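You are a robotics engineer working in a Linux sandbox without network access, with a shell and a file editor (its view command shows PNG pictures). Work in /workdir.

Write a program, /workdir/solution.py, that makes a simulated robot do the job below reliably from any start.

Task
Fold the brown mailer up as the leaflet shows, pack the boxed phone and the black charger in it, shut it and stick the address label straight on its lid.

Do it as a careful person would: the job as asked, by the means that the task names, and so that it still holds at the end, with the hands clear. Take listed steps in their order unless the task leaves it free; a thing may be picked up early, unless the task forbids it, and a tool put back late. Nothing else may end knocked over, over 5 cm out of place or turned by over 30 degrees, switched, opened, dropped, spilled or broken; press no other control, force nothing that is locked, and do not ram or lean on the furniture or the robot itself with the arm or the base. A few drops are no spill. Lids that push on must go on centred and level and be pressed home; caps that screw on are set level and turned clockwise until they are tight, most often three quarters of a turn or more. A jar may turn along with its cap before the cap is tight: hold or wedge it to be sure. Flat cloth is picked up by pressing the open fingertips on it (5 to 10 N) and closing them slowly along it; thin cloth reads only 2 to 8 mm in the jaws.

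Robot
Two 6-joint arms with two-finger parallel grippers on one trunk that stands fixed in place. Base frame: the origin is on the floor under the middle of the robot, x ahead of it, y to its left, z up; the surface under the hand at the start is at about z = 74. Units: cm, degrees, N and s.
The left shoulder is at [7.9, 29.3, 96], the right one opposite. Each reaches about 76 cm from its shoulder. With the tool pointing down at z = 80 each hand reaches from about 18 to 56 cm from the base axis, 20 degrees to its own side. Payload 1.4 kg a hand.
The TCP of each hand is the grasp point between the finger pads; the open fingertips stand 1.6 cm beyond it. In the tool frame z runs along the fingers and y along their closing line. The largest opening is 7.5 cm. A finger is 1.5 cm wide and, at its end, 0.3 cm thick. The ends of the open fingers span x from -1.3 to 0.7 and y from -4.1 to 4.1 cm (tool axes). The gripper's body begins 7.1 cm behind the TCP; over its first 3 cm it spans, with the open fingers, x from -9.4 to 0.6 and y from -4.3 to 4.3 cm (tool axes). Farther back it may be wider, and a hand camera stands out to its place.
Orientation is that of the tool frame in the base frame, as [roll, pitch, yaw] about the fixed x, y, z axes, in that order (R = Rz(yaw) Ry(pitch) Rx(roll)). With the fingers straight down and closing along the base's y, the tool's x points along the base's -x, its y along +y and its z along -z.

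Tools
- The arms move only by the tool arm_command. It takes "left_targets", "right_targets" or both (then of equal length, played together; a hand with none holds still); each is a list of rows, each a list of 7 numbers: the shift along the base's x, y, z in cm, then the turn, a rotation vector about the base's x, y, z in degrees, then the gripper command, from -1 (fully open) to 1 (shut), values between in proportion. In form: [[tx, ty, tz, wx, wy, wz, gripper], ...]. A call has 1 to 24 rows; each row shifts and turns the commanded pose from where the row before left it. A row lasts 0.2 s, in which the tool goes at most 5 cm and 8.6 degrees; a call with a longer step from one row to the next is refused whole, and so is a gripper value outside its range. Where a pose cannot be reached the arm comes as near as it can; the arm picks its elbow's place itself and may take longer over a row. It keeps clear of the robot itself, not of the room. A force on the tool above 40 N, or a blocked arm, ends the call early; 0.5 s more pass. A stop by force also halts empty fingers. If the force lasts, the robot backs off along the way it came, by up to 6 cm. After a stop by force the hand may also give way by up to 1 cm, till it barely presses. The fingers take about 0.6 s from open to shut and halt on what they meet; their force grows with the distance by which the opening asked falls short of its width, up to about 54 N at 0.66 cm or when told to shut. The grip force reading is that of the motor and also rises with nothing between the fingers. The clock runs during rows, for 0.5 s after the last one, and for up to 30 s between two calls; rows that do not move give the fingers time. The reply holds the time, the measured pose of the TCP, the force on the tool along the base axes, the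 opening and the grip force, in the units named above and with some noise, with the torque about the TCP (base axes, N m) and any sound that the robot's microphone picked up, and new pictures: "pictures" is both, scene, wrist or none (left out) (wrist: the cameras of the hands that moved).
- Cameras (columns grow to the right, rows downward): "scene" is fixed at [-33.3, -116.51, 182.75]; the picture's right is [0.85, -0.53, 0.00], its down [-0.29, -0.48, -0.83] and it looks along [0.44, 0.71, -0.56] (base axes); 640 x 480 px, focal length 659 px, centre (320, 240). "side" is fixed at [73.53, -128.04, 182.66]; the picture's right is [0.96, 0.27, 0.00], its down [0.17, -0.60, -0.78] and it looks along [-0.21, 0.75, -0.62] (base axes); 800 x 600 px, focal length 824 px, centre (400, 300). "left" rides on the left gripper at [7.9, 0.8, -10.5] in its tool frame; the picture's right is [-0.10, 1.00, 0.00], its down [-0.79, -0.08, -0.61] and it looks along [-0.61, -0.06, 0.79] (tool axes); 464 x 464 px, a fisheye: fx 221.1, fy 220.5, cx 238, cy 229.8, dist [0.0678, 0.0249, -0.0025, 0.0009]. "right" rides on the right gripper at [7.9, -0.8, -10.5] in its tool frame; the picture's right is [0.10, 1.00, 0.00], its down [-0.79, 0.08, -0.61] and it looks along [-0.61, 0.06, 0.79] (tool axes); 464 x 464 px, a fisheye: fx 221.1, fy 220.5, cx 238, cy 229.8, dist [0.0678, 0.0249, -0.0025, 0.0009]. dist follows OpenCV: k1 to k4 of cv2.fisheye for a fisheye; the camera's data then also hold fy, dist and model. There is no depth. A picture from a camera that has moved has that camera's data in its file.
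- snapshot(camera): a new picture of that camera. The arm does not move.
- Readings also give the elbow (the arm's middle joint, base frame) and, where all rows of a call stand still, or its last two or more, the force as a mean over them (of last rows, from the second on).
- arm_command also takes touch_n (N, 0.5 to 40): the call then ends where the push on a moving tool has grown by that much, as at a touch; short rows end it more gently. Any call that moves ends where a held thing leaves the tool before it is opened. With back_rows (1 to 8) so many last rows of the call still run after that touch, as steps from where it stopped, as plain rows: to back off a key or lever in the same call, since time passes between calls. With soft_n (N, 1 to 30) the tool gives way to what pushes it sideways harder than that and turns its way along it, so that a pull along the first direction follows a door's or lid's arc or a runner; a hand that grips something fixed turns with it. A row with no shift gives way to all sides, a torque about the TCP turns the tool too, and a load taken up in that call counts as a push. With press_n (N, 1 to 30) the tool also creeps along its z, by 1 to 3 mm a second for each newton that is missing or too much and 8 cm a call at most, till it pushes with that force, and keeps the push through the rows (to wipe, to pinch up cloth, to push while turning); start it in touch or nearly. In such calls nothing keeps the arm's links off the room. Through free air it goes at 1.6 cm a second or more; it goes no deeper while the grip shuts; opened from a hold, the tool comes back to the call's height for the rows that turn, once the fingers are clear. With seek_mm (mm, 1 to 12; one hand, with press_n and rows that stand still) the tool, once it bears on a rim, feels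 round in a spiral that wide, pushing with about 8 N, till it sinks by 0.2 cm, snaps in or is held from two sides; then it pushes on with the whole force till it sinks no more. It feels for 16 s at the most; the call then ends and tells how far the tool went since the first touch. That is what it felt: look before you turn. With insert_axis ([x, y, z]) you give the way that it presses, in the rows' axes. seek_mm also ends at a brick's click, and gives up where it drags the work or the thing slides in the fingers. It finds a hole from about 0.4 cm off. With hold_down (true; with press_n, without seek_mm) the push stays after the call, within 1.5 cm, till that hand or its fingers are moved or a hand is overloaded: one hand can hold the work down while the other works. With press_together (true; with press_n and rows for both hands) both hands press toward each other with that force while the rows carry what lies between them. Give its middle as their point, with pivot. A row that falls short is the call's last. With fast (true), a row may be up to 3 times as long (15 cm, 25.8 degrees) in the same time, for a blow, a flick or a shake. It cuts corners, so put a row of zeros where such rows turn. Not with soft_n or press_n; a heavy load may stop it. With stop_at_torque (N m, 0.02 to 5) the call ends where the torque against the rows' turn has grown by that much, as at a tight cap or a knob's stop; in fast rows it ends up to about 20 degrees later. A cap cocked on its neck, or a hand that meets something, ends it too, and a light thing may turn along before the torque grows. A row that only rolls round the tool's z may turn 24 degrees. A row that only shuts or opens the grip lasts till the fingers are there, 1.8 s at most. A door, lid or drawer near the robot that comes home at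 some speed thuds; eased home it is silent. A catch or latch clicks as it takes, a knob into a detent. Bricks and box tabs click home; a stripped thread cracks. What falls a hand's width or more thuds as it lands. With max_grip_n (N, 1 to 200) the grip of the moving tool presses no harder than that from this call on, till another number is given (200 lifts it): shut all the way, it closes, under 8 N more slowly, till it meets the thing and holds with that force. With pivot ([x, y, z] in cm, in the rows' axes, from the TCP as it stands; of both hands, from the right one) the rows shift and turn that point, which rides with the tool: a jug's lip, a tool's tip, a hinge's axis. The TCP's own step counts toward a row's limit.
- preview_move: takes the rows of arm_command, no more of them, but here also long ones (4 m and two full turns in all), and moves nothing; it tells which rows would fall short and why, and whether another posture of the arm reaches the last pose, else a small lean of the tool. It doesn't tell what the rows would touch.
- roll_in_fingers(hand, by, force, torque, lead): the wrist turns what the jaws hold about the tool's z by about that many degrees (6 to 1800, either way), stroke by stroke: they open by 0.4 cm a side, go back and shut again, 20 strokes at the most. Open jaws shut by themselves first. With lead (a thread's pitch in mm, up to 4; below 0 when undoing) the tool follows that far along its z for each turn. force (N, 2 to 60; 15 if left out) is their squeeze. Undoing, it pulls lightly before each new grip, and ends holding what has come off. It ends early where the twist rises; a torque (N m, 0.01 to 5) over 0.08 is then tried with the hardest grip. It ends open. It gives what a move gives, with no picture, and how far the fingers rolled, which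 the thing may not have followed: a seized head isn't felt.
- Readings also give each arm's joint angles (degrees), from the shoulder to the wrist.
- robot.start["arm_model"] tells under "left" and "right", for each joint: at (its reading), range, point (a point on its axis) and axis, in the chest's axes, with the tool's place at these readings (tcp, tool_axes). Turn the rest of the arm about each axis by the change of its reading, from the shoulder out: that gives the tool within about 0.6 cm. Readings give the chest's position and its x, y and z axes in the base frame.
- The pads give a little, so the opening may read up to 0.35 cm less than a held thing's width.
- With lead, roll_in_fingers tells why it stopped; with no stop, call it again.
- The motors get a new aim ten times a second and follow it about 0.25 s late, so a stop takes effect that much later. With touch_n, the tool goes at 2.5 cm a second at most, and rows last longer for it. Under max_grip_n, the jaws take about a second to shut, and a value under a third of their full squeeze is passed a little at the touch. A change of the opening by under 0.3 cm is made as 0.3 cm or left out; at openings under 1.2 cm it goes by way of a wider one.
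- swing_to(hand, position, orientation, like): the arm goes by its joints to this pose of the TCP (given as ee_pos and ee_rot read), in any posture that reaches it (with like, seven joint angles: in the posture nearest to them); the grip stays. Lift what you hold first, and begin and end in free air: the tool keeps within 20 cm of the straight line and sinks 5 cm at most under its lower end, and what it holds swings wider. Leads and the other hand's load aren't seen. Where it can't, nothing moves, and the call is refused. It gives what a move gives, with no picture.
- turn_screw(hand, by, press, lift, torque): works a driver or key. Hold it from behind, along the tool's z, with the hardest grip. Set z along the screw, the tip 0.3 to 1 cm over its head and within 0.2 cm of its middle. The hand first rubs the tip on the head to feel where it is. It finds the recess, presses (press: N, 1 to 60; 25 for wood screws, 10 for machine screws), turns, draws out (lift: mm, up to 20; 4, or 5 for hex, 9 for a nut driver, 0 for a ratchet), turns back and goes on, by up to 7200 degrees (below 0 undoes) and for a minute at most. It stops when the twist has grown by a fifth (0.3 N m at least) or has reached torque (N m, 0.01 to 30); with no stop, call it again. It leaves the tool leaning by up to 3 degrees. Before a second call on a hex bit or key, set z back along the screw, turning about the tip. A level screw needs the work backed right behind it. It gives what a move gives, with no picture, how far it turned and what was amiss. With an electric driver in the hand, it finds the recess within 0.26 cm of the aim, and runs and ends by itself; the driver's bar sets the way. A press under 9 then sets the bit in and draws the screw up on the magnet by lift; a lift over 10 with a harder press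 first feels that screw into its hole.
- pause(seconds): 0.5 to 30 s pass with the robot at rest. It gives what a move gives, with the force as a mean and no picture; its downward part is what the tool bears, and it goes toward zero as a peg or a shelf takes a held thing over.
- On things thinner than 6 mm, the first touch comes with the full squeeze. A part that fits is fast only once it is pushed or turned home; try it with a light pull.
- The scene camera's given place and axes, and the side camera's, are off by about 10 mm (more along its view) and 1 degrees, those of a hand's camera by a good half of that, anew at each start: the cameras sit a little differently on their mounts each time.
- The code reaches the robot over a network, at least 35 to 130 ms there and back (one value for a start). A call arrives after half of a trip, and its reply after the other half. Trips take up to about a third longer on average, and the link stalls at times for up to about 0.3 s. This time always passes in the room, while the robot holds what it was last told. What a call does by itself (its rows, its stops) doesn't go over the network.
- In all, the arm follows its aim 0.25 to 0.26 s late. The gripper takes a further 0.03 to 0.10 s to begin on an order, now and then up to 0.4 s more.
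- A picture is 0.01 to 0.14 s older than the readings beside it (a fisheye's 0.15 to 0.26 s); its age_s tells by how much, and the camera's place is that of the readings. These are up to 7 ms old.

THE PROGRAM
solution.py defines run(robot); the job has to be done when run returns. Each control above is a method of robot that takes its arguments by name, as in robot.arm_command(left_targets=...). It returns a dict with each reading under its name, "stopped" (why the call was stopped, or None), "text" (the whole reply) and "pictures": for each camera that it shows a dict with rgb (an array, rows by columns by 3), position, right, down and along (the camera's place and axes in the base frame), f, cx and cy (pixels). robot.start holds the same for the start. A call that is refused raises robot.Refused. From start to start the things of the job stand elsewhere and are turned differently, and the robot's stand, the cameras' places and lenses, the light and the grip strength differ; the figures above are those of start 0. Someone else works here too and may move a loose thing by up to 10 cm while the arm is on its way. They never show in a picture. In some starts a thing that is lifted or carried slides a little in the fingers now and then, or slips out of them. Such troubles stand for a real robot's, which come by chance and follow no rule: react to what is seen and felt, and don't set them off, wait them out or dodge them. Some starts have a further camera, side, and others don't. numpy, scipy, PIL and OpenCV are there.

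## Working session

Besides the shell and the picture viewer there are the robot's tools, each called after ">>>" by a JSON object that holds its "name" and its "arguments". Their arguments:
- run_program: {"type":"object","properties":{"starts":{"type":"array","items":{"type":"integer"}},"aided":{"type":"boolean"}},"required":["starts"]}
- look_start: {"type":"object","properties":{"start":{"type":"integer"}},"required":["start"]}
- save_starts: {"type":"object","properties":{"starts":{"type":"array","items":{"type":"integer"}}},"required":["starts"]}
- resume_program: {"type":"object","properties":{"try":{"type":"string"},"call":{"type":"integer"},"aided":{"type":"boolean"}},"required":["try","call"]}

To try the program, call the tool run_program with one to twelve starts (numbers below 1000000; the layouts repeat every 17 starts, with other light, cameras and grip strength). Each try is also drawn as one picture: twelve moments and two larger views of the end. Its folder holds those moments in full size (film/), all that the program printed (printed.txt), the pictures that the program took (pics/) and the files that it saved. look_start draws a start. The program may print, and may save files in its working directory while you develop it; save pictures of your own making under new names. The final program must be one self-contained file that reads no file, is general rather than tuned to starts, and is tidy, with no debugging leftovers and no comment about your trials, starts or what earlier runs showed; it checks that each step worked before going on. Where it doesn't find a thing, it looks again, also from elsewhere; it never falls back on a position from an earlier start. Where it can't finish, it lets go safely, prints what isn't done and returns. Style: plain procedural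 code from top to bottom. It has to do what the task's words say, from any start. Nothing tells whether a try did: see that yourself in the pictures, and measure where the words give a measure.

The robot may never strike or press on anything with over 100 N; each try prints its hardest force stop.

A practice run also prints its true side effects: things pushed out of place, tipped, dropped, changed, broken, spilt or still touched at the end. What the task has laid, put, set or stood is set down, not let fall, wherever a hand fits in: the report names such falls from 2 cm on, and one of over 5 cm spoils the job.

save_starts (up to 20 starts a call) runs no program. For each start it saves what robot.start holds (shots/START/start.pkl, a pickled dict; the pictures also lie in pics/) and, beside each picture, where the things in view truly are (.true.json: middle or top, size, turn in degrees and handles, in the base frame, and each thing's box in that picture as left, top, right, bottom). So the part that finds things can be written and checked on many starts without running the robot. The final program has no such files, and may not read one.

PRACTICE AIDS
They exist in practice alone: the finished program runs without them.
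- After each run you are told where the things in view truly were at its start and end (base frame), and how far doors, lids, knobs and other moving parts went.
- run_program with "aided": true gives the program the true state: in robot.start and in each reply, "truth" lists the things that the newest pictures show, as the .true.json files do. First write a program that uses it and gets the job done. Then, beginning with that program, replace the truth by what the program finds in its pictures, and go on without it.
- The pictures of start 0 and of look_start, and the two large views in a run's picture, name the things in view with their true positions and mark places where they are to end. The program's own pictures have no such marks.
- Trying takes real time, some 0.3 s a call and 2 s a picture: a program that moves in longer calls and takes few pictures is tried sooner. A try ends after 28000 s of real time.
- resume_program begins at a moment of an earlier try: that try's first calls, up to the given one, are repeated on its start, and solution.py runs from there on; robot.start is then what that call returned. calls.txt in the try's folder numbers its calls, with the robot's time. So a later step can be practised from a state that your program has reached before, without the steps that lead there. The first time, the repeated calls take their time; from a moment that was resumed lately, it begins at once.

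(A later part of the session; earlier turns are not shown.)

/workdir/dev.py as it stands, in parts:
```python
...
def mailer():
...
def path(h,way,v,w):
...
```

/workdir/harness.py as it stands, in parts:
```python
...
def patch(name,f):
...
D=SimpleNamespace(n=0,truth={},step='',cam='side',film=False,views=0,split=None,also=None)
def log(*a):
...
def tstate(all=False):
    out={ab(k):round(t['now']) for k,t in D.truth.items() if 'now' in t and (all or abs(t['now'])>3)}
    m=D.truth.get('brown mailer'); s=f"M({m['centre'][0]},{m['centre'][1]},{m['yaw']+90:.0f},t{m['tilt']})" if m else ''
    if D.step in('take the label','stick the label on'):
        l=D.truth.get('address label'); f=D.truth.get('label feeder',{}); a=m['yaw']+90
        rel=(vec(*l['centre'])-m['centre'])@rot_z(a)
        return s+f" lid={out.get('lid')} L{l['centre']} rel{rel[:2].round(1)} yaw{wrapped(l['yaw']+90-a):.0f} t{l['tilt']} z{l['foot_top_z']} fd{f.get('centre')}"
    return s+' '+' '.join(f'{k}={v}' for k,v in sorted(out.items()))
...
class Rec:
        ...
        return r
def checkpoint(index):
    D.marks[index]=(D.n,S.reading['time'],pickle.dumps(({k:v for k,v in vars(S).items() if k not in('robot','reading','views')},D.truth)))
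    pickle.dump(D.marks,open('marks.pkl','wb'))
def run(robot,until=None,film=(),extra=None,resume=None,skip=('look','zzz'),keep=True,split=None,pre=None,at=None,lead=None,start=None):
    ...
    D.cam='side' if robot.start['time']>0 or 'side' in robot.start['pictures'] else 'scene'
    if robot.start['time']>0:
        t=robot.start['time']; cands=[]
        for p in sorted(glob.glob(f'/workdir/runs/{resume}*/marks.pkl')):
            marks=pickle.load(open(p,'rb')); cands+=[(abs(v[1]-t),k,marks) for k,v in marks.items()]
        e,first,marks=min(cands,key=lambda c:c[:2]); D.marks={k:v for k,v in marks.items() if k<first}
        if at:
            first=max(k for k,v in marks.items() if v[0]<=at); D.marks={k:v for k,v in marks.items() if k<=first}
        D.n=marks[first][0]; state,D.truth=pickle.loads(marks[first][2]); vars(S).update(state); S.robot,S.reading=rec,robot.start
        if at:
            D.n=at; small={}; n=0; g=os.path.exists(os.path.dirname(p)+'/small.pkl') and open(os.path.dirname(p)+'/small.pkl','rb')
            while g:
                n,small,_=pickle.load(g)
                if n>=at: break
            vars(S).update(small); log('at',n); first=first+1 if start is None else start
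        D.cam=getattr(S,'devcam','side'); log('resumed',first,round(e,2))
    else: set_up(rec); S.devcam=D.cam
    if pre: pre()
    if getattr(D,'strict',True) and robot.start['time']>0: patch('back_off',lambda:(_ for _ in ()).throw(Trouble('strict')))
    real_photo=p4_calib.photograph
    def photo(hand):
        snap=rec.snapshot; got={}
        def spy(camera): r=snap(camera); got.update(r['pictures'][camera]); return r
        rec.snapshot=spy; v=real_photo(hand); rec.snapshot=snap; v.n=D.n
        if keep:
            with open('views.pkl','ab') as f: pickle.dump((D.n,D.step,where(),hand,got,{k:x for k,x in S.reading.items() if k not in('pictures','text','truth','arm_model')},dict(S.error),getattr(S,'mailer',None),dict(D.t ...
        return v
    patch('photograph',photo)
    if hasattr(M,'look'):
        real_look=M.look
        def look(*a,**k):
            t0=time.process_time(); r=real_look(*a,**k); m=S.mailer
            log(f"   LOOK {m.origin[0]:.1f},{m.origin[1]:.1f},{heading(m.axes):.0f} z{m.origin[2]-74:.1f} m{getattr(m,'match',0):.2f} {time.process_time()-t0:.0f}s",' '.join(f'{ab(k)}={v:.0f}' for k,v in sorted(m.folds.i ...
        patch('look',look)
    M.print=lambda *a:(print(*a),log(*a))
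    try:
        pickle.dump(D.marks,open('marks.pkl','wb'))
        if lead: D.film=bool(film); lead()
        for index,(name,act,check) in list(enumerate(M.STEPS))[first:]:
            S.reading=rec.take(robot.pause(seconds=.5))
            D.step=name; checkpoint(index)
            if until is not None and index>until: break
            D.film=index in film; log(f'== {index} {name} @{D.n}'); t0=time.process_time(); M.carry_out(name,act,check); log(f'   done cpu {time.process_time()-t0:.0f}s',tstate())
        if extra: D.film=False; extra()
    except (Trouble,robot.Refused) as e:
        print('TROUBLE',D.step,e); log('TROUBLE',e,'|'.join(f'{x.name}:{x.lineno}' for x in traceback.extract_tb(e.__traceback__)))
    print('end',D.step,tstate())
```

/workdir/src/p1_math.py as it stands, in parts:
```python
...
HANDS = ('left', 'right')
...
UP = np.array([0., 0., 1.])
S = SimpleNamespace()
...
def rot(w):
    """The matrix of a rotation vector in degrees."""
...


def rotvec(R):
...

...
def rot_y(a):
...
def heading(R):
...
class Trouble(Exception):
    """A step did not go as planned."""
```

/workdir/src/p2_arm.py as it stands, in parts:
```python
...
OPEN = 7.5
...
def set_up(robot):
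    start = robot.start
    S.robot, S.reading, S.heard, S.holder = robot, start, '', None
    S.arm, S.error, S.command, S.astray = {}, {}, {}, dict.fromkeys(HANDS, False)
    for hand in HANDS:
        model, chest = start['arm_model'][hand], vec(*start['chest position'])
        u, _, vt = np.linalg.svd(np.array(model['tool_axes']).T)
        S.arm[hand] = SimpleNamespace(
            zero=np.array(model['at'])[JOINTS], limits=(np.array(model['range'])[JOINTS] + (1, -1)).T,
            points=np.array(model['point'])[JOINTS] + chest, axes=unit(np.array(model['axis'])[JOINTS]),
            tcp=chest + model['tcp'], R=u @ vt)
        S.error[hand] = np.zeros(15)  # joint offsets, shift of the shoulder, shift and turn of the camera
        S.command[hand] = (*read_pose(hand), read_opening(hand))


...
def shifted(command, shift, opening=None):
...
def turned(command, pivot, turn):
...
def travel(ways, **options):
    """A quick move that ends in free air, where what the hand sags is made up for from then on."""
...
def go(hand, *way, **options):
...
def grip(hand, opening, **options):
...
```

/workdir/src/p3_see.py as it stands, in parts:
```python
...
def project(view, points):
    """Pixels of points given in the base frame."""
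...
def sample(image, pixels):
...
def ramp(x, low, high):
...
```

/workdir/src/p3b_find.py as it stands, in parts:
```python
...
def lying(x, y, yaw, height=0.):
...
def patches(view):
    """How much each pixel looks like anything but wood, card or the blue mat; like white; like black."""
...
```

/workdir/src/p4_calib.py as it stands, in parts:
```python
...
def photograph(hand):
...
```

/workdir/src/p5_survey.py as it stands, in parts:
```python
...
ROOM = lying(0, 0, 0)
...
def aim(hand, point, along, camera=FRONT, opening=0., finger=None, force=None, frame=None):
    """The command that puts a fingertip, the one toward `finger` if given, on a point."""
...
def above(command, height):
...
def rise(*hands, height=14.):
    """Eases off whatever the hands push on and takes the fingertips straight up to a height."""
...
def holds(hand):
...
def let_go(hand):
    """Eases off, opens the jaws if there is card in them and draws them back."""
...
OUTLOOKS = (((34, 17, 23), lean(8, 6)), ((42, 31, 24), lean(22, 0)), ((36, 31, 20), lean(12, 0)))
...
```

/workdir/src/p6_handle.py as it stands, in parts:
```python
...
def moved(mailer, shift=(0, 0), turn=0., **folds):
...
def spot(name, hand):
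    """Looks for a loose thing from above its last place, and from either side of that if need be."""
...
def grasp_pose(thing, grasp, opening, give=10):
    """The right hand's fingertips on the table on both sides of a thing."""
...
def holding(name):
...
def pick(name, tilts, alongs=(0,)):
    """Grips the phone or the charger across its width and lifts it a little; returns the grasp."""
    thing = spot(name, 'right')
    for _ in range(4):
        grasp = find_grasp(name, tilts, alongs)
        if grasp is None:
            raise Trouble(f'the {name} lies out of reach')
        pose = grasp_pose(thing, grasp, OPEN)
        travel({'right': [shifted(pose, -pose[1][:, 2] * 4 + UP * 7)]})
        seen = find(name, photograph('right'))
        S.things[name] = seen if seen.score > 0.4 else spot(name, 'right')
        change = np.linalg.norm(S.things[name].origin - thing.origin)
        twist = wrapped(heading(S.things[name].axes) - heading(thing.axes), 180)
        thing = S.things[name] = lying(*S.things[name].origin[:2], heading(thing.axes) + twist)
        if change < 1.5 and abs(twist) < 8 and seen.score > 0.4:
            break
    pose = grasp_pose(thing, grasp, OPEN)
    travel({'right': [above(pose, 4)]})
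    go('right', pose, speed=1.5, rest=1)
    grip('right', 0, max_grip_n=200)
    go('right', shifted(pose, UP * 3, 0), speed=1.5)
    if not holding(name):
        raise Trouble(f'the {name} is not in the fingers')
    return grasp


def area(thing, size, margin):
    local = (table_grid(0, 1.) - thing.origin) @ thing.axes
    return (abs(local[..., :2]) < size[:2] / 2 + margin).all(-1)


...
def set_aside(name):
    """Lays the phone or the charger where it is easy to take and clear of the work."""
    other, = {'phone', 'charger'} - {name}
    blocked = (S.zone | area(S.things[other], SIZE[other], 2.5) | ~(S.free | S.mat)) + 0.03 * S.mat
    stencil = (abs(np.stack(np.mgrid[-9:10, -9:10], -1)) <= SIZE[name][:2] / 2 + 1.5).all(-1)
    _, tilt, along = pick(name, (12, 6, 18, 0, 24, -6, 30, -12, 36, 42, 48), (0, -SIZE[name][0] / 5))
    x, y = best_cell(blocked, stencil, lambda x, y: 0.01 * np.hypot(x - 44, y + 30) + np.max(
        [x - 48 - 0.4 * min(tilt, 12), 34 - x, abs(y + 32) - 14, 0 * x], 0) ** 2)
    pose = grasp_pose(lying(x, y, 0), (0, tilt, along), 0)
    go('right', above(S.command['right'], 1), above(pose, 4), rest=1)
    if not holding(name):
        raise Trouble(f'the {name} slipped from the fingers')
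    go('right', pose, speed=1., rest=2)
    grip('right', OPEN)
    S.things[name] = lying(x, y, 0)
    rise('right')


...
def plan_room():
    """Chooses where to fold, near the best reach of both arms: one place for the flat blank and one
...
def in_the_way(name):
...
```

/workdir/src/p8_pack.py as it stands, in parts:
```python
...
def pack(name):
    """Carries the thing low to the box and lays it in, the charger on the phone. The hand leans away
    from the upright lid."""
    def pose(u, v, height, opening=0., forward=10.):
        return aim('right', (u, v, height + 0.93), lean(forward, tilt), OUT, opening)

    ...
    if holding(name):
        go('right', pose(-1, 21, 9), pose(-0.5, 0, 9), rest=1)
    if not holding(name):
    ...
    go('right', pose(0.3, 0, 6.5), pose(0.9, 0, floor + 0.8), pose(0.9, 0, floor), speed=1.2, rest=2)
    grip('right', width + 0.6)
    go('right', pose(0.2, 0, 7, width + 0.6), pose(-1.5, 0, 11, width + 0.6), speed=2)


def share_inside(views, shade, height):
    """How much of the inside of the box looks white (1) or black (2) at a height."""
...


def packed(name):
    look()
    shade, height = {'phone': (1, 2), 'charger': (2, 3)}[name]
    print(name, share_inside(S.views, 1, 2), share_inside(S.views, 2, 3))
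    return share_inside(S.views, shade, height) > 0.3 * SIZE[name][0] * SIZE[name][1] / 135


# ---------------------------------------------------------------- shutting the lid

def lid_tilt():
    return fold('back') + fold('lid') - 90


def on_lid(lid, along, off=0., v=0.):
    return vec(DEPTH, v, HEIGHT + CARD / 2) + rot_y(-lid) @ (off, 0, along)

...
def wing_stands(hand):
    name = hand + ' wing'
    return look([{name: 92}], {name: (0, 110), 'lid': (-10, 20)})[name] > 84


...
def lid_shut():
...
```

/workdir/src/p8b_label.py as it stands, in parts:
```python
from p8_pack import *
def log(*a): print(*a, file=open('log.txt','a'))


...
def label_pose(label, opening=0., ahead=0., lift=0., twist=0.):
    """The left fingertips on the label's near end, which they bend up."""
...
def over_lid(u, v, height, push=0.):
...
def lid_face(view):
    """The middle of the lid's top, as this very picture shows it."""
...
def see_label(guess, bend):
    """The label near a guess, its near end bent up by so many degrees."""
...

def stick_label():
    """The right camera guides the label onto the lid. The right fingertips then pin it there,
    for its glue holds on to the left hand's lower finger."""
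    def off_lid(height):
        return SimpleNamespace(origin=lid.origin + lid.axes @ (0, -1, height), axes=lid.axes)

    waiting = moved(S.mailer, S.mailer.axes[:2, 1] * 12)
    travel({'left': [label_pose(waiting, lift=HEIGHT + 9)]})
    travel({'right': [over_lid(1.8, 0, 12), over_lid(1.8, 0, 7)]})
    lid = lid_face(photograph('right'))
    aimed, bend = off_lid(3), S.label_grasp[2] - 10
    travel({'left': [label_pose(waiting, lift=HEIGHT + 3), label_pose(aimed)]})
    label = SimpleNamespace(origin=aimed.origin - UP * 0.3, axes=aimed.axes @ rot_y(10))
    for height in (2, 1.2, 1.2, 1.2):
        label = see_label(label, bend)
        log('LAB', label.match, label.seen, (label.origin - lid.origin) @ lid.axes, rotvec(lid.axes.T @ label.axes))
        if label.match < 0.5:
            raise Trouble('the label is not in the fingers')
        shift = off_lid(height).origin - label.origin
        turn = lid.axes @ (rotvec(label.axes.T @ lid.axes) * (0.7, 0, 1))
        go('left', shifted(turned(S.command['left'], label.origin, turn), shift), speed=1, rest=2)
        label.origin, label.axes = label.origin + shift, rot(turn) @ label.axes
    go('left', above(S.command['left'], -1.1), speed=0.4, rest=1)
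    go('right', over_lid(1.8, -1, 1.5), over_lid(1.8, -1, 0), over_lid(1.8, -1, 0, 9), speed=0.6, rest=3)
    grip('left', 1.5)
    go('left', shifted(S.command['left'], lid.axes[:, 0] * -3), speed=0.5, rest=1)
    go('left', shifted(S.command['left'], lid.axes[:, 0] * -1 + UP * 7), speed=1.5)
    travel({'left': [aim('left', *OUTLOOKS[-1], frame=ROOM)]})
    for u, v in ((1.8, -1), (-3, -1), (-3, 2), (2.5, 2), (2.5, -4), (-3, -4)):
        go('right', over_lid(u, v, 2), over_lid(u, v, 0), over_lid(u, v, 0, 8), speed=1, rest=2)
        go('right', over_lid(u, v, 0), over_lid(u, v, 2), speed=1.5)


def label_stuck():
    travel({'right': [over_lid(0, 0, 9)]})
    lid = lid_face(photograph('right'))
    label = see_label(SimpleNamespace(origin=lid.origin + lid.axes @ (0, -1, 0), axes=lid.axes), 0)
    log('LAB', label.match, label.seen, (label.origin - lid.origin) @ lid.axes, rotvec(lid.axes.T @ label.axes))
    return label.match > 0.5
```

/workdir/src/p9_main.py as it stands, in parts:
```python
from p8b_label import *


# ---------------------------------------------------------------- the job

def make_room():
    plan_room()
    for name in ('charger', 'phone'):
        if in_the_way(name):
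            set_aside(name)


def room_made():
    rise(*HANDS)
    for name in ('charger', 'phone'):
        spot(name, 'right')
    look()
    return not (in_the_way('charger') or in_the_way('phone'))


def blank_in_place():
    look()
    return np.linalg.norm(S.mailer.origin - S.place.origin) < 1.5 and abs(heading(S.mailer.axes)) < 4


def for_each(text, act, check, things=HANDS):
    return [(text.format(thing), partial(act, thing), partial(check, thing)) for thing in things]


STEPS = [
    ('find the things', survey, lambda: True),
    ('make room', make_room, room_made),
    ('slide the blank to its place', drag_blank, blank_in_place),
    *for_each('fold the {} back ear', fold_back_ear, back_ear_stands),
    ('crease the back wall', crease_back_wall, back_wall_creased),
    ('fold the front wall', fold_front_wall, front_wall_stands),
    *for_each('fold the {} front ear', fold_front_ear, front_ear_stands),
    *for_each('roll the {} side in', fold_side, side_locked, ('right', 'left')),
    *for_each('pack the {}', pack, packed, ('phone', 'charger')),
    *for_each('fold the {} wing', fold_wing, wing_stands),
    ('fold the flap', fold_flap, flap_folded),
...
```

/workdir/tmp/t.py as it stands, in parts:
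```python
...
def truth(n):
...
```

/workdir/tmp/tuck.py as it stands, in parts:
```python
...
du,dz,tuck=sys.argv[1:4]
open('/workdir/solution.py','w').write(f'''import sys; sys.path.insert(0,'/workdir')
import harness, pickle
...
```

View /workdir/tmp/a.png

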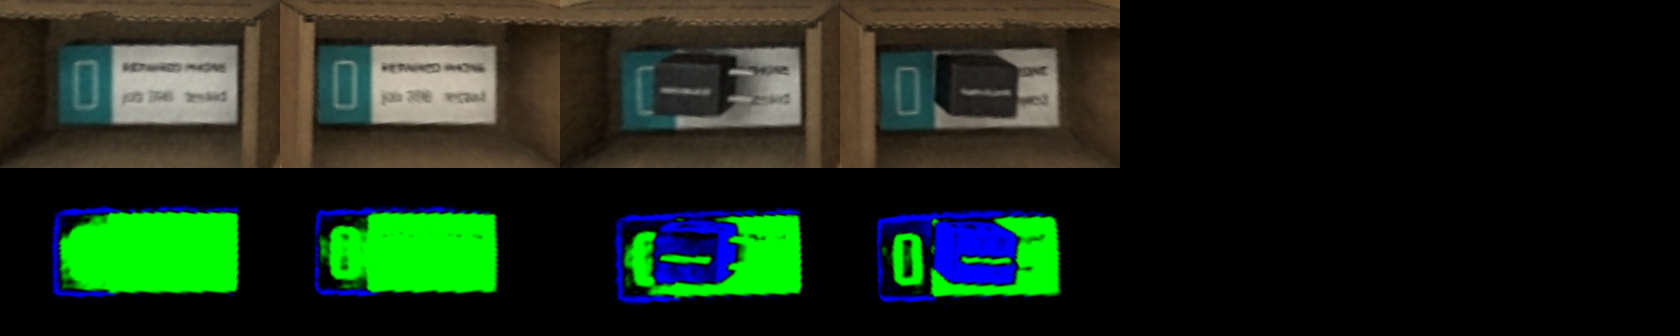

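```bash
cd /workdir; python - <<'E'
def sub(path,*pairs):
    s=open(path).read()
    for a,b in pairs:
        assert s.count(a)==1,(path,a,s.count(a)); s=s.replace(a,b)
    open(path,'w').write(s)
s=open('src/p8_pack.py').read()
i,j=s.index('def share_inside'),s.index('# ---------------------------------------------------------------- shutting')
s=s[:i]+'''def packed(name):
    """Looks inside the box for a patch of the phone's white or of the charger's black."""
    def patch_inside(view):
        light, brown, _ = view.tones.transpose(2, 0, 1)
        black = ramp(light, -0.35, -0.55) * ramp(brown, -0.2, -0.35) * ramp(brown, -1.4, -1.2)
        shade = patches(view)[1] if name == 'phone' else black
        return cv2.blur(sample(shade * view.open, project(view, inside)), (12, 12))[6:-6, 6:-6].max()

    look()
    u, v = np.mgrid[-5:5:0.25, -8.5:8.5:0.25]
    inside = S.mailer.origin + np.dstack([u, v, np.full_like(u, 2.5)]) @ S.mailer.axes.T
    return max(map(patch_inside, S.views)) > 0.55


'''+s[j:]
open('src/p8_pack.py','w').write(s)
sub('src/p8_pack.py',("})[name] > 84","})[name] > 88"),
("pose(-1, 21, 9), pose(-0.5, 0, 9)","pose(-1, 21, 10), pose(-0.5, 0, 10)"),
("    grip('right', width + 0.6)\n","    S.carried = None\n    grip('right', width + 0.6)\n"))
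sub('src/p6_handle.py',("""    grip('right', 0, max_grip_n=200)
    go('right', shifted(pose, UP * 3, 0), speed=1.5)
""","""    grip('right', 0, max_grip_n=200)
    S.carried = name, thing, grasp
    go('right', shifted(pose, UP * 3, 0), speed=1.5)
"""),
("""def area(thing""",'''def put_down(name, place, grasp, height=4.):
    """Carries what the right hand holds to a place on the bench and lays it there."""
    pose = grasp_pose(place, grasp, 0)
    rise('right', height=height)
    go('right', above(pose, height), above(pose, 3), rest=1)
    if not holding(name):
        raise Trouble(f'the {name} slipped from the fingers')
    go('right', pose, speed=1., rest=2)
    S.things[name], S.carried = place, None
    grip('right', OPEN)
    rise('right')


def area(thing'''),
("""    pose = grasp_pose(lying(x, y, 0), (0, tilt, along), 0)
    go('right', above(S.command['right'], 1), above(pose, 4), rest=1)
    if not holding(name):
        raise Trouble(f'the {name} slipped from the fingers')
    go('right', pose, speed=1., rest=2)
    grip('right', OPEN)
    S.things[name] = lying(x, y, 0)
    rise('right')
""","""    put_down(name, lying(x, y, 0), (0, tilt, along))
"""))
sub('src/p2_arm.py',("S.robot, S.reading, S.heard, S.holder = robot, start, '', None","S.robot, S.reading, S.heard, S.holder, S.carried = robot, start, '', None, None"),
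("    S.arm, S.error, S.command, S.astray = {}, {}, {}, dict.fromkeys(HANDS, False)","    S.arm, S.error, S.command, S.things, S.astray = {}, {}, {}, {}, dict.fromkeys(HANDS, False)"))
s=open('src/p8b_label.py').read()
s=s[:s.index('def stick_label')]+'''def off_lid(height):
    """The label's place, or one above it."""
    return SimpleNamespace(origin=S.lid.origin + S.lid.axes @ (0, -1, height), axes=S.lid.axes)


def label_taken():
    """Brings the label over the lid, where the right camera can tell how it hangs."""
    waiting = moved(S.mailer, S.mailer.axes[:2, 1] * 12)
    travel({'left': [label_pose(waiting, lift=HEIGHT + 9)]})
    travel({'right': [over_lid(1.8, 0, 12), over_lid(1.8, 0, 7)]})
    S.lid = lid_face(photograph('right'))
    travel({'left': [label_pose(waiting, lift=HEIGHT + 3), label_pose(off_lid(3))]})
    guess = off_lid(2.5)
    guess.axes = guess.axes @ rot_y(10)
    label = see_label(guess, S.label_grasp[2] - 10)
    S.label = label if label.match > 0.5 else None
    return S.label is not None


def lay_label():
    """The right camera guides the label onto the lid. The right fingertips then pin it there,
    for its glue holds on to the left hand's lower finger."""
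    if S.label is None and not label_taken():
        raise Trouble('the label is not in the fingers')
    label, S.label = S.label, None
    clearance = 0.7 + SIZE['label'][0] / 2 * max(-label.axes[2, 0], 0)
    for height in [clearance + 0.8] + [clearance] * 6:
        shift = (off_lid(height).origin - label.origin) @ S.lid.axes
        turn = rotvec(label.axes.T @ S.lid.axes)
        if (abs(shift) < (0.15, 0.6, 0.4)).all() and abs(turn[2]) < 1 and height == clearance:
            break
        shift, turn = S.lid.axes @ (shift * (0.8, 0.8, 0.9)), S.lid.axes @ (turn * (0.6, 0, 0.8))
        go('left', shifted(turned(S.command['left'], label.origin, turn), shift), speed=1, rest=2)
        label = see_label(SimpleNamespace(origin=label.origin + shift, axes=rot(turn) @ label.axes), S.label_grasp[2] - 10)
        if label.match < 0.5:
            raise Trouble('the label was lost from sight')
    go('left', above(S.command['left'], -clearance), speed=0.4, rest=1)
    go('right', over_lid(1.8, -1, 1.5), over_lid(1.8, -1, 0), over_lid(1.8, -1, 0, 9), speed=0.6, rest=3)
    grip('left', 1.5)
    go('left', shifted(S.command['left'], S.lid.axes[:, 0] * -3), speed=0.5, rest=1)
    go('left', shifted(S.command['left'], S.lid.axes[:, 0] * -1 + UP * 7), speed=1.5)
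    go('right', over_lid(1.8, -1, 0), over_lid(1.8, -1, 3), speed=1.5)


def label_on_lid(bend=10):
    travel({'left': [aim('left', *OUTLOOKS[-1], frame=ROOM)], 'right': [over_lid(0, 0, 9)]})
    S.lid = lid_face(photograph('right'))
    label = see_label(off_lid(0), bend)
    return label if label.match > 0.5 else None


def press_label():
    for u, v in ((0, -1), (-3, -1), (-3, 2), (2.5, 2), (2.5, -4), (-3, -4)):
        go('right', over_lid(u, v, 2), over_lid(u, v, 0), over_lid(u, v, 0, 8), speed=1, rest=2)
        go('right', over_lid(u, v, 0), over_lid(u, v, 2), speed=1.5)


def label_straight():
    label = label_on_lid(0)
    return label and abs(heading(S.lid.axes.T @ label.axes)) < 6 and lid_shut()
'''
s=s.replace("def log(*a): print(*a, file=open('log.txt','a'))\n","")
open('src/p8b_label.py','w').write(s)
open('src/p9_main.py','w').write('''from p8b_label import *


# ---------------------------------------------------------------- the job

def make_room():
    plan_room()
    for name in ('charger', 'phone'):
        if in_the_way(name):
            set_aside(name)


def room_made():
    rise(*HANDS)
    for name in ('charger', 'phone'):
        spot(name, 'right')
    look()
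    return not (in_the_way('charger') or in_the_way('phone'))


def blank_in_place():
    look()
    return np.linalg.norm(S.mailer.origin - S.place.origin) < 1.5 and abs(heading(S.mailer.axes)) < 4


def for_each(text, act, check, things=HANDS):
    return [(text.format(thing), partial(act, thing), partial(check, thing)) for thing in things]


STEPS = [
    ('find the things', survey, things_found),
    ('make room', make_room, room_made),
    ('slide the blank to its place', drag_blank, blank_in_place),
    *for_each('fold the {} back ear', fold_back_ear, back_ear_stands),
    ('crease the back wall', crease_back_wall, back_wall_creased),
    ('fold the front wall', fold_front_wall, front_wall_stands),
    *for_each('fold the {} front ear', fold_front_ear, front_ear_stands),
    *for_each('roll the {} side in', fold_side, side_locked, ('right', 'left')),
    *for_each('pack the {}', pack, packed, ('phone', 'charger')),
    *for_each('fold the {} wing', fold_wing, wing_stands),
    ('fold the flap', fold_flap, flap_folded),
    ('tuck the flap in', tuck_flap, flap_tucked),
    ('shut the lid', shut_lid, lid_shut),
    ('turn the box', turn_box, box_turned),
    ('take the label', take_label, label_taken),
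    ('lay the label on the lid', lay_label, label_on_lid),
    ('press the label on straight', press_label, label_straight),
]


def back_off():
    """Puts back what is being carried and frees the hands, but for one that holds the box."""
    if S.carried and holding(S.carried[0]):
        put_down(*S.carried, height=11)
    S.carried = None
    for hand in sorted(HANDS, key=read_opening, reverse=True):
        if not holds(hand):
            let_go(hand)


def withdraw():
    rise(*HANDS)
    travel({hand: [aim(hand, *OUTLOOKS[-1], frame=ROOM)] for hand in HANDS})


def attempt(name, action):
    """What an action returns, or False if it runs into trouble."""
    try:
        return action()
    except (Trouble, S.robot.Refused) as trouble:
        print(f'Trouble trying to {name}: {trouble}')
        return False


def carry_out(name, act, check):
    for _ in range(4):
        if attempt(name, act) is False:
            attempt('back off', back_off)
        if attempt(name, check):
            return True
    return False


def run(robot):
    set_up(robot)
    for index, step in enumerate(STEPS):
        if not carry_out(*step):
            print('Not done:', '; '.join(name for name, _, _ in STEPS[index:]))
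            S.holder = None
            attempt('let go', back_off)
            break
    else:
        print('The mailer is packed, shut and labelled.')
    attempt('take the hands away', withdraw)
''')
open('src/p5_survey.py','a').write('''

def things_found():
    return bool(S.things)
''')
sub('harness.py',("""M.carry_out(name,act,check); log(""","""ok=M.carry_out(name,act,check); log("""),
("""        if extra: D.film""","""            if not ok: raise Trouble('failed four times')
        if extra: D.film"""),
("patch('back_off',lambda:(_ for _ in ()).throw(Trouble('strict')))","patch('back_off',lambda:(_ for _ in ()).throw(Strict('strict')))"),
("def checkpoint","class Strict(Exception): pass\ndef checkpoint"),
("except (Trouble,robot.Refused) as e:","except (Trouble,Strict,robot.Refused) as e:"),
("if D.step in('take the label','stick the label on'):","if 'label' in D.step:"),
("    M.print=lambda","""    real_see=M.see_label
    def see(*a):
        l=real_see(*a); log('   LOOK label',round(l.match,2),(l.origin-S.lid.origin)@S.lid.axes,rotvec(S.lid.axes.T@l.axes).round(1),'| T',tstate()); return l
    patch('see_label',see)
    real_find=M.find
    def find(name,view):
        t=real_find(name,view); T=D.truth.get({'phone':'boxed phone','charger':'black charger','label':'address label'}[name],{})
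        if D.step!='find the things': log('   LOOK find',name,round(t.score,2),t.origin[:2].round(1),round(heading(t.axes)),'| T',T.get('centre'),T.get('yaw'),T.get('tilt'))
        return t
    patch('find',find)
    real_plan=M.plan_room
    def plan():
        real_plan()
        for name,t in S.things.items():
            T=D.truth.get({'phone':'boxed phone','charger':'black charger','label':'address label'}[name],{}); log('   NOTE',name,round(getattr(t,'score',-1),2),t.origin[:2].round(1),round(heading(t.axes)),'| T',T.get('centre'),T.get('yaw'))
        log('   NOTE mailer',S.mailer.origin[:2].round(1),round(heading(S.mailer.axes)),len(S.sightings),'place',S.place.origin[:2],S.side_place.origin[:2],'| T',tstate())
    patch('plan_room',plan)
    M.print=lambda"""),
("vars(S).update(state); S.robot,S.reading=rec,robot.start","S.carried=None; vars(S).update(state); S.robot,S.reading=rec,robot.start"))
E
cat > build.py <<'E'
# joins src/p*.py into one file
import re,sys,glob
parts=sorted(glob.glob('/workdir/src/p*.py'),key=lambda p:re.sub(r'p(\d)_',r'p\1a_',p))
text='\n\n'.join(re.sub(r'^from p\d\w* import \*\n+','',open(p).read(),flags=re.M) for p in parts)
open(sys.argv[1] if len(sys.argv)>1 else '/workdir/solution.py','w').write(text)
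print(len(text.splitlines()),'lines')
E
python build.py tmp/built.py; python -c "
import runpy; runpy.run_path('/workdir/tmp/built.py')"; python -m pyflakes tmp/built.py 2>&1 | head; python tmp/ls3.py | sed 's/label_pose:[0-9]* l lean [0-9.]*;\?//' | head -17; python dry.py 2 10 37,-3 | cut -c1-600
cat > solution.py <<'E'
import sys; sys.path.insert(0,'/workdir')
import harness
def run(robot): harness.run(robot)
E
```

```text
1788 lines
python3.13: No module named pyflakes
0 ((0, -1, 0), 15, 52) 2.5  lay_label:151 hands 0.4
1 ((0, 1, 0), 15, 38) 11.5 
2 ((0, 1, 0), 15, 38) 8.0 
3 ((0, 1, 0), 15, 38) 12.9 
4 ((0, 1, 0), 15, 38) 8.9 
5 ((0, 1, 0), 15, 52) 4.0 
6 ((0, 1, 0), 15, 38) 9.0 
7 ((0, 1, 0), 15, 38) 4.8 
8 ((0, -1, 0), 15, 38) 4.5 
9 ((0, -1, 0), 15, 38) 5.8 
10 ((0, 1, 0), 15, 38) 3.6 
11 ((0, -1, 0), 15, 38) 4.1 
12 ((0, -1, 0), 15, 38) 4.3 
13 ((0, 1, 0), 15, 38) 14.1 
14 ((0, -1, 0), 15, 52) 3.9  lay_label:151 hands 0.4
15 ((0, 1, 0), 15, 38) 9.4 
16 ((0, -1, 0), 0, 52) 3.5  lay_label:150 hands 0.1; lay_label:151 hands 0.7; lay_label:152 hands 0.3
37,-3 
```

>>> {"name": "run_program", "arguments": {"starts": [56,59,61,65], "aided": true}}

```text
start 56: the program ran to its end; ended at 183 s after 146 calls; force stops 0; side effects: none; picture: runs/108_start56/film.png
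truly, at the start (base frame, cm): brown mailer middle [27.6, 0.3, 74.1], turned -62.0 degrees; boxed phone middle [51.7, -22.3, 74.8], turned -48.0 degrees; brown mailer inside top [28.0, 0.5, 74.3], turned -62.0 degrees; black charger middle [30.5, -30.1, 75.0], turned -158.0 degrees; address label middle [37.4, 39.1, 81.5], turned -80.0 degrees; brown mailer left back ear middle [29.6, 14.7, 74.1], turned to 0.0 degrees (shut 90.0, open 0.0); brown mailer left lid wing middle [37.6, 18.1, 74.1], turned to 0.0 degrees (shut 90.0, open 0.0); brown mailer left outer wall middle [21.5, 11.8, 74.1], turned to -0.0 degrees (shut 90.0, open 0.0); brown mailer back wall middle [35.3, 4.3, 74.1], turned to -0.0 degrees (shut 90.0, open 0.0); brown mailer left wall top middle [19.8, 15.0, 74.1], turned to 0.0 degrees (shut 90.0, open 0.0); brown mailer lid middle [42.8, 8.3, 74.1], turned to -0.0 degrees (shut 90.0, open 0.0); brown mailer left inner wall middle [18.2, 18.1, 74.1], turned to 0.0 degrees (shut 90.0, open 0.0); brown mailer right front ear middle [25.6, -14.2, 74.1], turned to -0.0 degrees (shut 90.0, open 0.0); brown mailer left front ear middle [14.5, 6.8, 74.1], turned to -0.0 degrees (shut 90.0, open 0.0); brown mailer right wall top middle [35.4, -14.5, 74.1], turned to 0.0 degrees (shut 90.0, open 0.0); brown mailer right outer wall middle [33.7, -11.3, 74.1], turned to -0.0 degrees (shut 90.0, open 0.0)
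truly, at the end (base frame, cm): brown mailer middle [31.8, -0.3, 74.2], turned -86.0 degrees; boxed phone middle [45.0, -31.4, 74.8], turned -1.0 degrees; brown mailer inside top [32.2, -0.3, 74.3], turned -86.0 degrees; black charger middle [30.5, -30.1, 75.0], turned -158.0 degrees; address label middle [37.4, 39.1, 81.5], turned -80.0 degrees; brown mailer left wall top middle [30.8, 16.3, 74.2], turned to 0.0 degrees (shut 90.0, open 0.0); brown mailer left inner wall middle [30.5, 19.8, 74.2], turned to 0.0 degrees (shut 90.0, open 0.0); brown mailer left outer wall middle [31.0, 12.7, 74.2], turned to 0.1 degrees (shut 90.0, open 0.0); brown mailer right wall top middle [32.9, -17.0, 74.2], turned to 0.0 degrees (shut 90.0, open 0.0); brown mailer right inner wall middle [33.1, -20.5, 74.2], turned to 0.0 degrees (shut 90.0, open 0.0); brown mailer right outer wall middle [32.7, -13.4, 74.2], turned to 0.0 degrees (shut 90.0, open 0.0); brown mailer right front ear middle [24.1, -12.7, 74.2], turned to 0.0 degrees (shut 90.0, open 0.0); brown mailer left front ear middle [22.6, 11.0, 74.2], turned to 0.0 degrees (shut 90.0, open 0.0); brown mailer left back ear middle [39.6, 12.1, 74.2], turned to -0.0 degrees (shut 90.0, open 0.0); brown mailer right back ear middle [41.1, -11.6, 74.1], turned to -0.0 degrees (shut 90.0, open 0.0); brown mailer front wall middle [23.2, -0.9, 74.2], turned to 0.0 degrees (shut 90.0, open 0.0)
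truly, parts that move: brown mailer left back ear turns from 90 (shut) to 0 (open) degrees: 0 at the start, -0.1 to 0.2 on the way, -0 at the end; brown mailer left lid wing turns from 90 (shut) to 0 (open) degrees: 0 at the start, -0.1 to 0.1 on the way, 0.1 at the end; brown mailer left outer wall turns from 90 (shut) to 0 (open) degrees: -0 at the start, -0 to 0.1 on the way, 0.1 at the end; brown mailer back wall turns from 90 (shut) to 0 (open) degrees: -0 at the start, -0.1 to 0.1 on the way, -0 at the end; brown mailer left wall top turns from 90 (shut) to 0 (open) degrees: 0 at the start, 0 to 0 on the way, 0 at the end; brown mailer lid turns from 90 (shut) to 0 (open) degrees: -0 at the start, -0 to 0.1 on the way, 0 at the end; brown mailer left inner wall turns from 90 (shut) to 0 (open) degrees: 0 at the start, 0 to 0 on the way, 0 at the end; brown mailer right front ear turns from 90 (shut) to 0 (open) degrees: -0 at the start, -0 to -0 on the way, 0 at the end
TROUBLE slide the blank to its place failed four times
end slide the blank to its place M(31.8,-0.3,4,t0)

start 59: the program ran to its end; ended at 943 s after 567 calls; force stops 0; side effects: none; picture: runs/108_start59/film.png
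truly, at the start (base frame, cm): brown mailer middle [47.0, -0.7, 74.1], turned -114.0 degrees; boxed phone middle [48.9, -31.3, 74.8], turned 134.0 degrees; brown mailer inside top [47.4, -0.9, 74.3], turned -114.0 degrees; black charger middle [36.2, -33.8, 75.0], turned -5.0 degrees; address label middle [57.0, 34.0, 81.5], turned -124.0 degrees; brown mailer right front ear middle [34.3, -8.0, 74.1], turned to -0.0 degrees (shut 90.0, open 0.0); brown mailer right inner wall middle [38.6, -19.1, 74.1], turned to 0.0 degrees (shut 90.0, open 0.0); brown mailer right wall top middle [40.1, -15.9, 74.1], turned to 0.0 degrees (shut 90.0, open 0.0); brown mailer right outer wall middle [41.6, -12.7, 74.1], turned to -0.0 degrees (shut 90.0, open 0.0); brown mailer right back ear middle [49.8, -15.1, 74.1], turned to 0.0 degrees (shut 90.0, open 0.0); brown mailer front wall middle [39.1, 2.8, 74.1], turned to 0.0 degrees (shut 90.0, open 0.0); brown mailer back wall middle [54.9, -4.3, 74.1], turned to -0.0 degrees (shut 90.0, open 0.0); brown mailer right lid wing middle [58.0, -17.9, 74.1], turned to 0.0 degrees (shut 90.0, open 0.0); brown mailer left front ear middle [44.1, 13.6, 74.1], turned to -0.0 degrees (shut 90.0, open 0.0); brown mailer lid middle [62.6, -7.8, 74.1], turned to -0.0 degrees (shut 90.0, open 0.0); label feeder middle [60.1, 32.0, 77.7], turned -124.0 degrees
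truly, at the end (base frame, cm): brown mailer middle [43.2, 3.3, 74.1], turned -135.0 degrees; boxed phone middle [43.7, 3.0, 75.1], turned -135.0 degrees; brown mailer inside top [43.5, 3.0, 74.3], turned -135.0 degrees; black charger middle [43.8, 4.0, 77.0], turned 43.0 degrees; address label middle [42.4, 2.5, 80.6], turned -136.0 degrees; brown mailer right wall top middle [36.5, -3.4, 80.7], turned to 77.1 degrees (shut 90.0, open 0.0); brown mailer right back ear middle [38.5, -5.5, 77.2], turned to 89.5 degrees (shut 90.0, open 0.0); brown mailer right lid wing middle [37.2, -2.9, 78.0], turned to 92.1 degrees (shut 90.0, open 0.0); brown mailer right outer wall middle [36.2, -3.7, 77.4], turned to 89.7 degrees (shut 90.0, open 0.0); brown mailer right inner wall middle [36.7, -3.2, 77.6], turned to 102.1 degrees (shut 90.0, open 0.0); brown mailer right front ear middle [34.3, -1.3, 77.3], turned to 89.5 degrees (shut 90.0, open 0.0); brown mailer front wall middle [39.3, 7.1, 77.4], turned to 89.3 degrees (shut 90.0, open 0.0); brown mailer left wall top middle [49.9, 10.0, 80.7], turned to 80.9 degrees (shut 90.0, open 0.0); brown mailer tuck flap middle [39.6, 6.9, 77.3], turned to 88.2 degrees (shut 90.0, open 0.0); brown mailer left front ear middle [47.8, 12.2, 77.3], turned to 89.5 degrees (shut 90.0, open 0.0); brown mailer lid middle [43.2, 3.3, 80.4], turned to 91.4 degrees (shut 90.0, open 0.0)
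truly, parts that move: brown mailer right front ear turns from 90 (shut) to 0 (open) degrees: -0 at the start, -76.4 to 172.1 on the way, 89.5 at the end; brown mailer right inner wall turns from 90 (shut) to 0 (open) degrees: 0 at the start, -0.6 to 110.8 on the way, 102.1 at the end; brown mailer right wall top turns from 90 (shut) to 0 (open) degrees: 0 at the start, -0.7 to 98 on the way, 77.1 at the end; brown mailer right outer wall turns from 90 (shut) to 0 (open) degrees: -0 at the start, -1.4 to 90.4 on the way, 89.7 at the end; brown mailer right back ear turns from 90 (shut) to 0 (open) degrees: 0 at the start, -0.1 to 172 on the way, 89.5 at the end; brown mailer front wall turns from 90 (shut) to 0 (open) degrees: 0 at the start, 0 to 160.6 on the way, 89.3 at the end; brown mailer back wall turns from 90 (shut) to 0 (open) degrees: -0 at the start, -0.1 to 91.2 on the way, 91.1 at the end; brown mailer right lid wing turns from 90 (shut) to 0 (open) degrees: 0 at the start, 0 to 172 on the way, 92.1 at the end
end press the label on straight M(43.2,3.3,-45,t0) lid=None L[42.4, 2.5, 80.6] rel[-0.  -1.1] yaw-1 t3 z[80.4, 80.8] fd[60.1, 32.0, 77.7]

start 61: the program ran to its end; ended at 164 s after 131 calls; force stops 0; side effects: none; picture: runs/108_start61/film.png
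truly, at the start (base frame, cm): brown mailer middle [28.8, -14.6, 74.1], turned -85.0 degrees; boxed phone middle [58.6, -31.7, 74.8], turned -114.0 degrees; brown mailer inside top [29.2, -14.6, 74.3], turned -85.0 degrees; black charger middle [46.9, -36.6, 75.0], turned 20.0 degrees; address label middle [31.9, 34.1, 81.5], turned -59.0 degrees; brown mailer left wall top middle [27.4, 2.0, 74.1], turned to 0.0 degrees (shut 90.0, open 0.0); brown mailer left outer wall middle [27.7, -1.5, 74.1], turned to -0.0 degrees (shut 90.0, open 0.0); brown mailer left inner wall middle [27.1, 5.6, 74.1], turned to 0.0 degrees (shut 90.0, open 0.0); brown mailer left back ear middle [36.3, -2.1, 74.1], turned to 0.0 degrees (shut 90.0, open 0.0); brown mailer left front ear middle [19.3, -3.4, 74.1], turned to -0.0 degrees (shut 90.0, open 0.0); brown mailer left lid wing middle [44.9, -2.1, 74.1], turned to 0.0 degrees (shut 90.0, open 0.0); brown mailer back wall middle [37.4, -13.9, 74.1], turned to -0.0 degrees (shut 90.0, open 0.0); brown mailer right outer wall middle [29.8, -27.6, 74.1], turned to -0.0 degrees (shut 90.0, open 0.0); brown mailer right wall top middle [30.1, -31.2, 74.1], turned to 0.0 degrees (shut 90.0, open 0.0); brown mailer front wall middle [20.2, -15.3, 74.1], turned to -0.0 degrees (shut 90.0, open 0.0); brown mailer right front ear middle [21.2, -27.1, 74.1], turned to -0.0 degrees (shut 90.0, open 0.0)
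truly, at the end (base frame, cm): brown mailer middle [35.7, -1.4, 74.2], turned -93.0 degrees; boxed phone middle [58.6, -31.7, 74.8], turned -114.0 degrees; brown mailer inside top [36.1, -1.5, 74.3], turned -93.0 degrees; black charger middle [46.9, -36.6, 75.0], turned 20.0 degrees; address label middle [31.9, 34.1, 81.5], turned -59.0 degrees; brown mailer right wall top middle [34.7, -18.1, 74.2], turned to 0.0 degrees (shut 90.0, open 0.0); brown mailer left wall top middle [36.6, 15.2, 74.2], turned to 0.0 degrees (shut 90.0, open 0.0); brown mailer right inner wall middle [34.5, -21.6, 74.2], turned to 0.0 degrees (shut 90.0, open 0.0); brown mailer right outer wall middle [34.9, -14.5, 74.2], turned to 0.0 degrees (shut 90.0, open 0.0); brown mailer left inner wall middle [36.8, 18.7, 74.2], turned to 0.0 degrees (shut 90.0, open 0.0); brown mailer left outer wall middle [36.4, 11.6, 74.2], turned to 0.0 degrees (shut 90.0, open 0.0); brown mailer left front ear middle [27.9, 10.9, 74.2], turned to 0.0 degrees (shut 90.0, open 0.0); brown mailer right front ear middle [26.5, -12.8, 74.2], turned to 0.1 degrees (shut 90.0, open 0.0); brown mailer right back ear middle [43.4, -13.8, 74.2], turned to -0.0 degrees (shut 90.0, open 0.0); brown mailer left back ear middle [44.9, 9.9, 74.2], turned to -0.0 degrees (shut 90.0, open 0.0); label feeder middle [35.0, 36.0, 77.7], turned -59.0 degrees
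truly, parts that move: brown mailer left wall top turns from 90 (shut) to 0 (open) degrees: 0 at the start, 0 to 0 on the way, 0 at the end; brown mailer left outer wall turns from 90 (shut) to 0 (open) degrees: -0 at the start, -0 to -0 on the way, 0 at the end; brown mailer left inner wall turns from 90 (shut) to 0 (open) degrees: 0 at the start, 0 to 0 on the way, 0 at the end; brown mailer left back ear turns from 90 (shut) to 0 (open) degrees: 0 at the start, -0.1 to 0.1 on the way, -0 at the end; brown mailer left front ear turns from 90 (shut) to 0 (open) degrees: -0 at the start, -0 to -0 on the way, 0 at the end; brown mailer left lid wing turns from 90 (shut) to 0 (open) degrees: 0 at the start, 0 to 0.1 on the way, 0.1 at the end; brown mailer back wall turns from 90 (shut) to 0 (open) degrees: -0 at the start, -0 to -0 on the way, -0 at the end; brown mailer right outer wall turns from 90 (shut) to 0 (open) degrees: -0 at the start, -0 to -0 on the way, 0 at the end
TROUBLE slide the blank to its place failed four times
end slide the blank to its place M(35.7,-1.4,-3,t0)

start 65: the program ran to its end; ended at 137 s after 105 calls; force stops 0; side effects: none; picture: runs/108_start65/film.png
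truly, at the start (base frame, cm): brown mailer middle [43.2, 16.4, 74.1], turned -66.0 degrees; boxed phone middle [59.5, -8.5, 74.8], turned -133.0 degrees; brown mailer inside top [43.6, 16.6, 74.3], turned -66.0 degrees; black charger middle [43.8, -17.0, 75.0], turned -5.0 degrees; address label middle [36.5, 49.3, 81.5], turned -97.0 degrees; brown mailer left front ear middle [30.6, 23.7, 74.1], turned to -0.0 degrees (shut 90.0, open 0.0); brown mailer left wall top middle [36.4, 31.6, 74.1], turned to 0.0 degrees (shut 90.0, open 0.0); brown mailer left outer wall middle [37.8, 28.3, 74.1], turned to -0.0 degrees (shut 90.0, open 0.0); brown mailer left inner wall middle [34.9, 34.8, 74.1], turned to 0.0 degrees (shut 90.0, open 0.0); brown mailer right front ear middle [40.3, 2.1, 74.1], turned to -0.0 degrees (shut 90.0, open 0.0); brown mailer front wall middle [35.4, 12.9, 74.1], turned to 0.0 degrees (shut 90.0, open 0.0); brown mailer left back ear middle [46.1, 30.7, 74.1], turned to 0.0 degrees (shut 90.0, open 0.0); brown mailer right outer wall middle [48.6, 4.5, 74.1], turned to -0.0 degrees (shut 90.0, open 0.0); label feeder middle [40.1, 48.8, 77.7], turned -97.0 degrees; brown mailer right wall top middle [50.1, 1.2, 74.1], turned to 0.0 degrees (shut 90.0, open 0.0); brown mailer right inner wall middle [51.5, -2.0, 74.1], turned to 0.0 degrees (shut 90.0, open 0.0)
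truly, at the end (base frame, cm): brown mailer middle [43.2, 16.4, 74.1], turned -66.0 degrees; boxed phone middle [48.9, -30.5, 75.0], turned -180.0 degrees; brown mailer inside top [43.6, 16.6, 74.3], turned -66.0 degrees; black charger middle [53.4, -23.9, 75.9], turned 3.0 degrees; address label middle [36.5, 49.3, 81.5], turned -97.0 degrees; brown mailer left wall top middle [36.4, 31.6, 74.1], turned to 0.0 degrees (shut 90.0, open 0.0); brown mailer left outer wall middle [37.8, 28.3, 74.1], turned to -0.0 degrees (shut 90.0, open 0.0); brown mailer left inner wall middle [34.9, 34.8, 74.1], turned to 0.0 degrees (shut 90.0, open 0.0); brown mailer left front ear middle [30.6, 23.7, 74.1], turned to -0.0 degrees (shut 90.0, open 0.0); brown mailer left back ear middle [46.1, 30.7, 74.1], turned to 0.0 degrees (shut 90.0, open 0.0); brown mailer right inner wall middle [51.5, -2.0, 74.1], turned to 0.0 degrees (shut 90.0, open 0.0); brown mailer right wall top middle [50.1, 1.2, 74.1], turned to 0.0 degrees (shut 90.0, open 0.0); brown mailer right front ear middle [40.3, 2.1, 74.1], turned to -0.0 degrees (shut 90.0, open 0.0); label feeder middle [40.1, 48.8, 77.7], turned -97.0 degrees; brown mailer right outer wall middle [48.6, 4.5, 74.1], turned to -0.0 degrees (shut 90.0, open 0.0); brown mailer front wall middle [35.4, 12.9, 74.1], turned to 0.0 degrees (shut 90.0, open 0.0)
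truly, parts that move: brown mailer left front ear turns from 90 (shut) to 0 (open) degrees: -0 at the start, -0 to -0 on the way, -0 at the end; brown mailer left wall top turns from 90 (shut) to 0 (open) degrees: 0 at the start, 0 to 0 on the way, 0 at the end; brown mailer left outer wall turns from 90 (shut) to 0 (open) degrees: -0 at the start, -0 to -0 on the way, -0 at the end; brown mailer left inner wall turns from 90 (shut) to 0 (open) degrees: 0 at the start, 0 to 0 on the way, 0 at the end; brown mailer right front ear turns from 90 (shut) to 0 (open) degrees: -0 at the start, -0 to -0 on the way, -0 at the end; brown mailer front wall turns from 90 (shut) to 0 (open) degrees: 0 at the start, 0 to 0 on the way, 0 at the end; brown mailer left back ear turns from 90 (shut) to 0 (open) degrees: 0 at the start, 0 to 0 on the way, 0 at the end; brown mailer right outer wall turns from 90 (shut) to 0 (open) degrees: -0 at the start, -0 to -0 on the way, -0 at the end
Trouble trying to make room: the charger was not found
Trouble trying to make room: the charger was not found
Trouble trying to make room: the charger was not found
Trouble trying to make room: the charger was not found
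TROUBLE make room failed four times
end make room M(43.2,16.4,24,t0)
```

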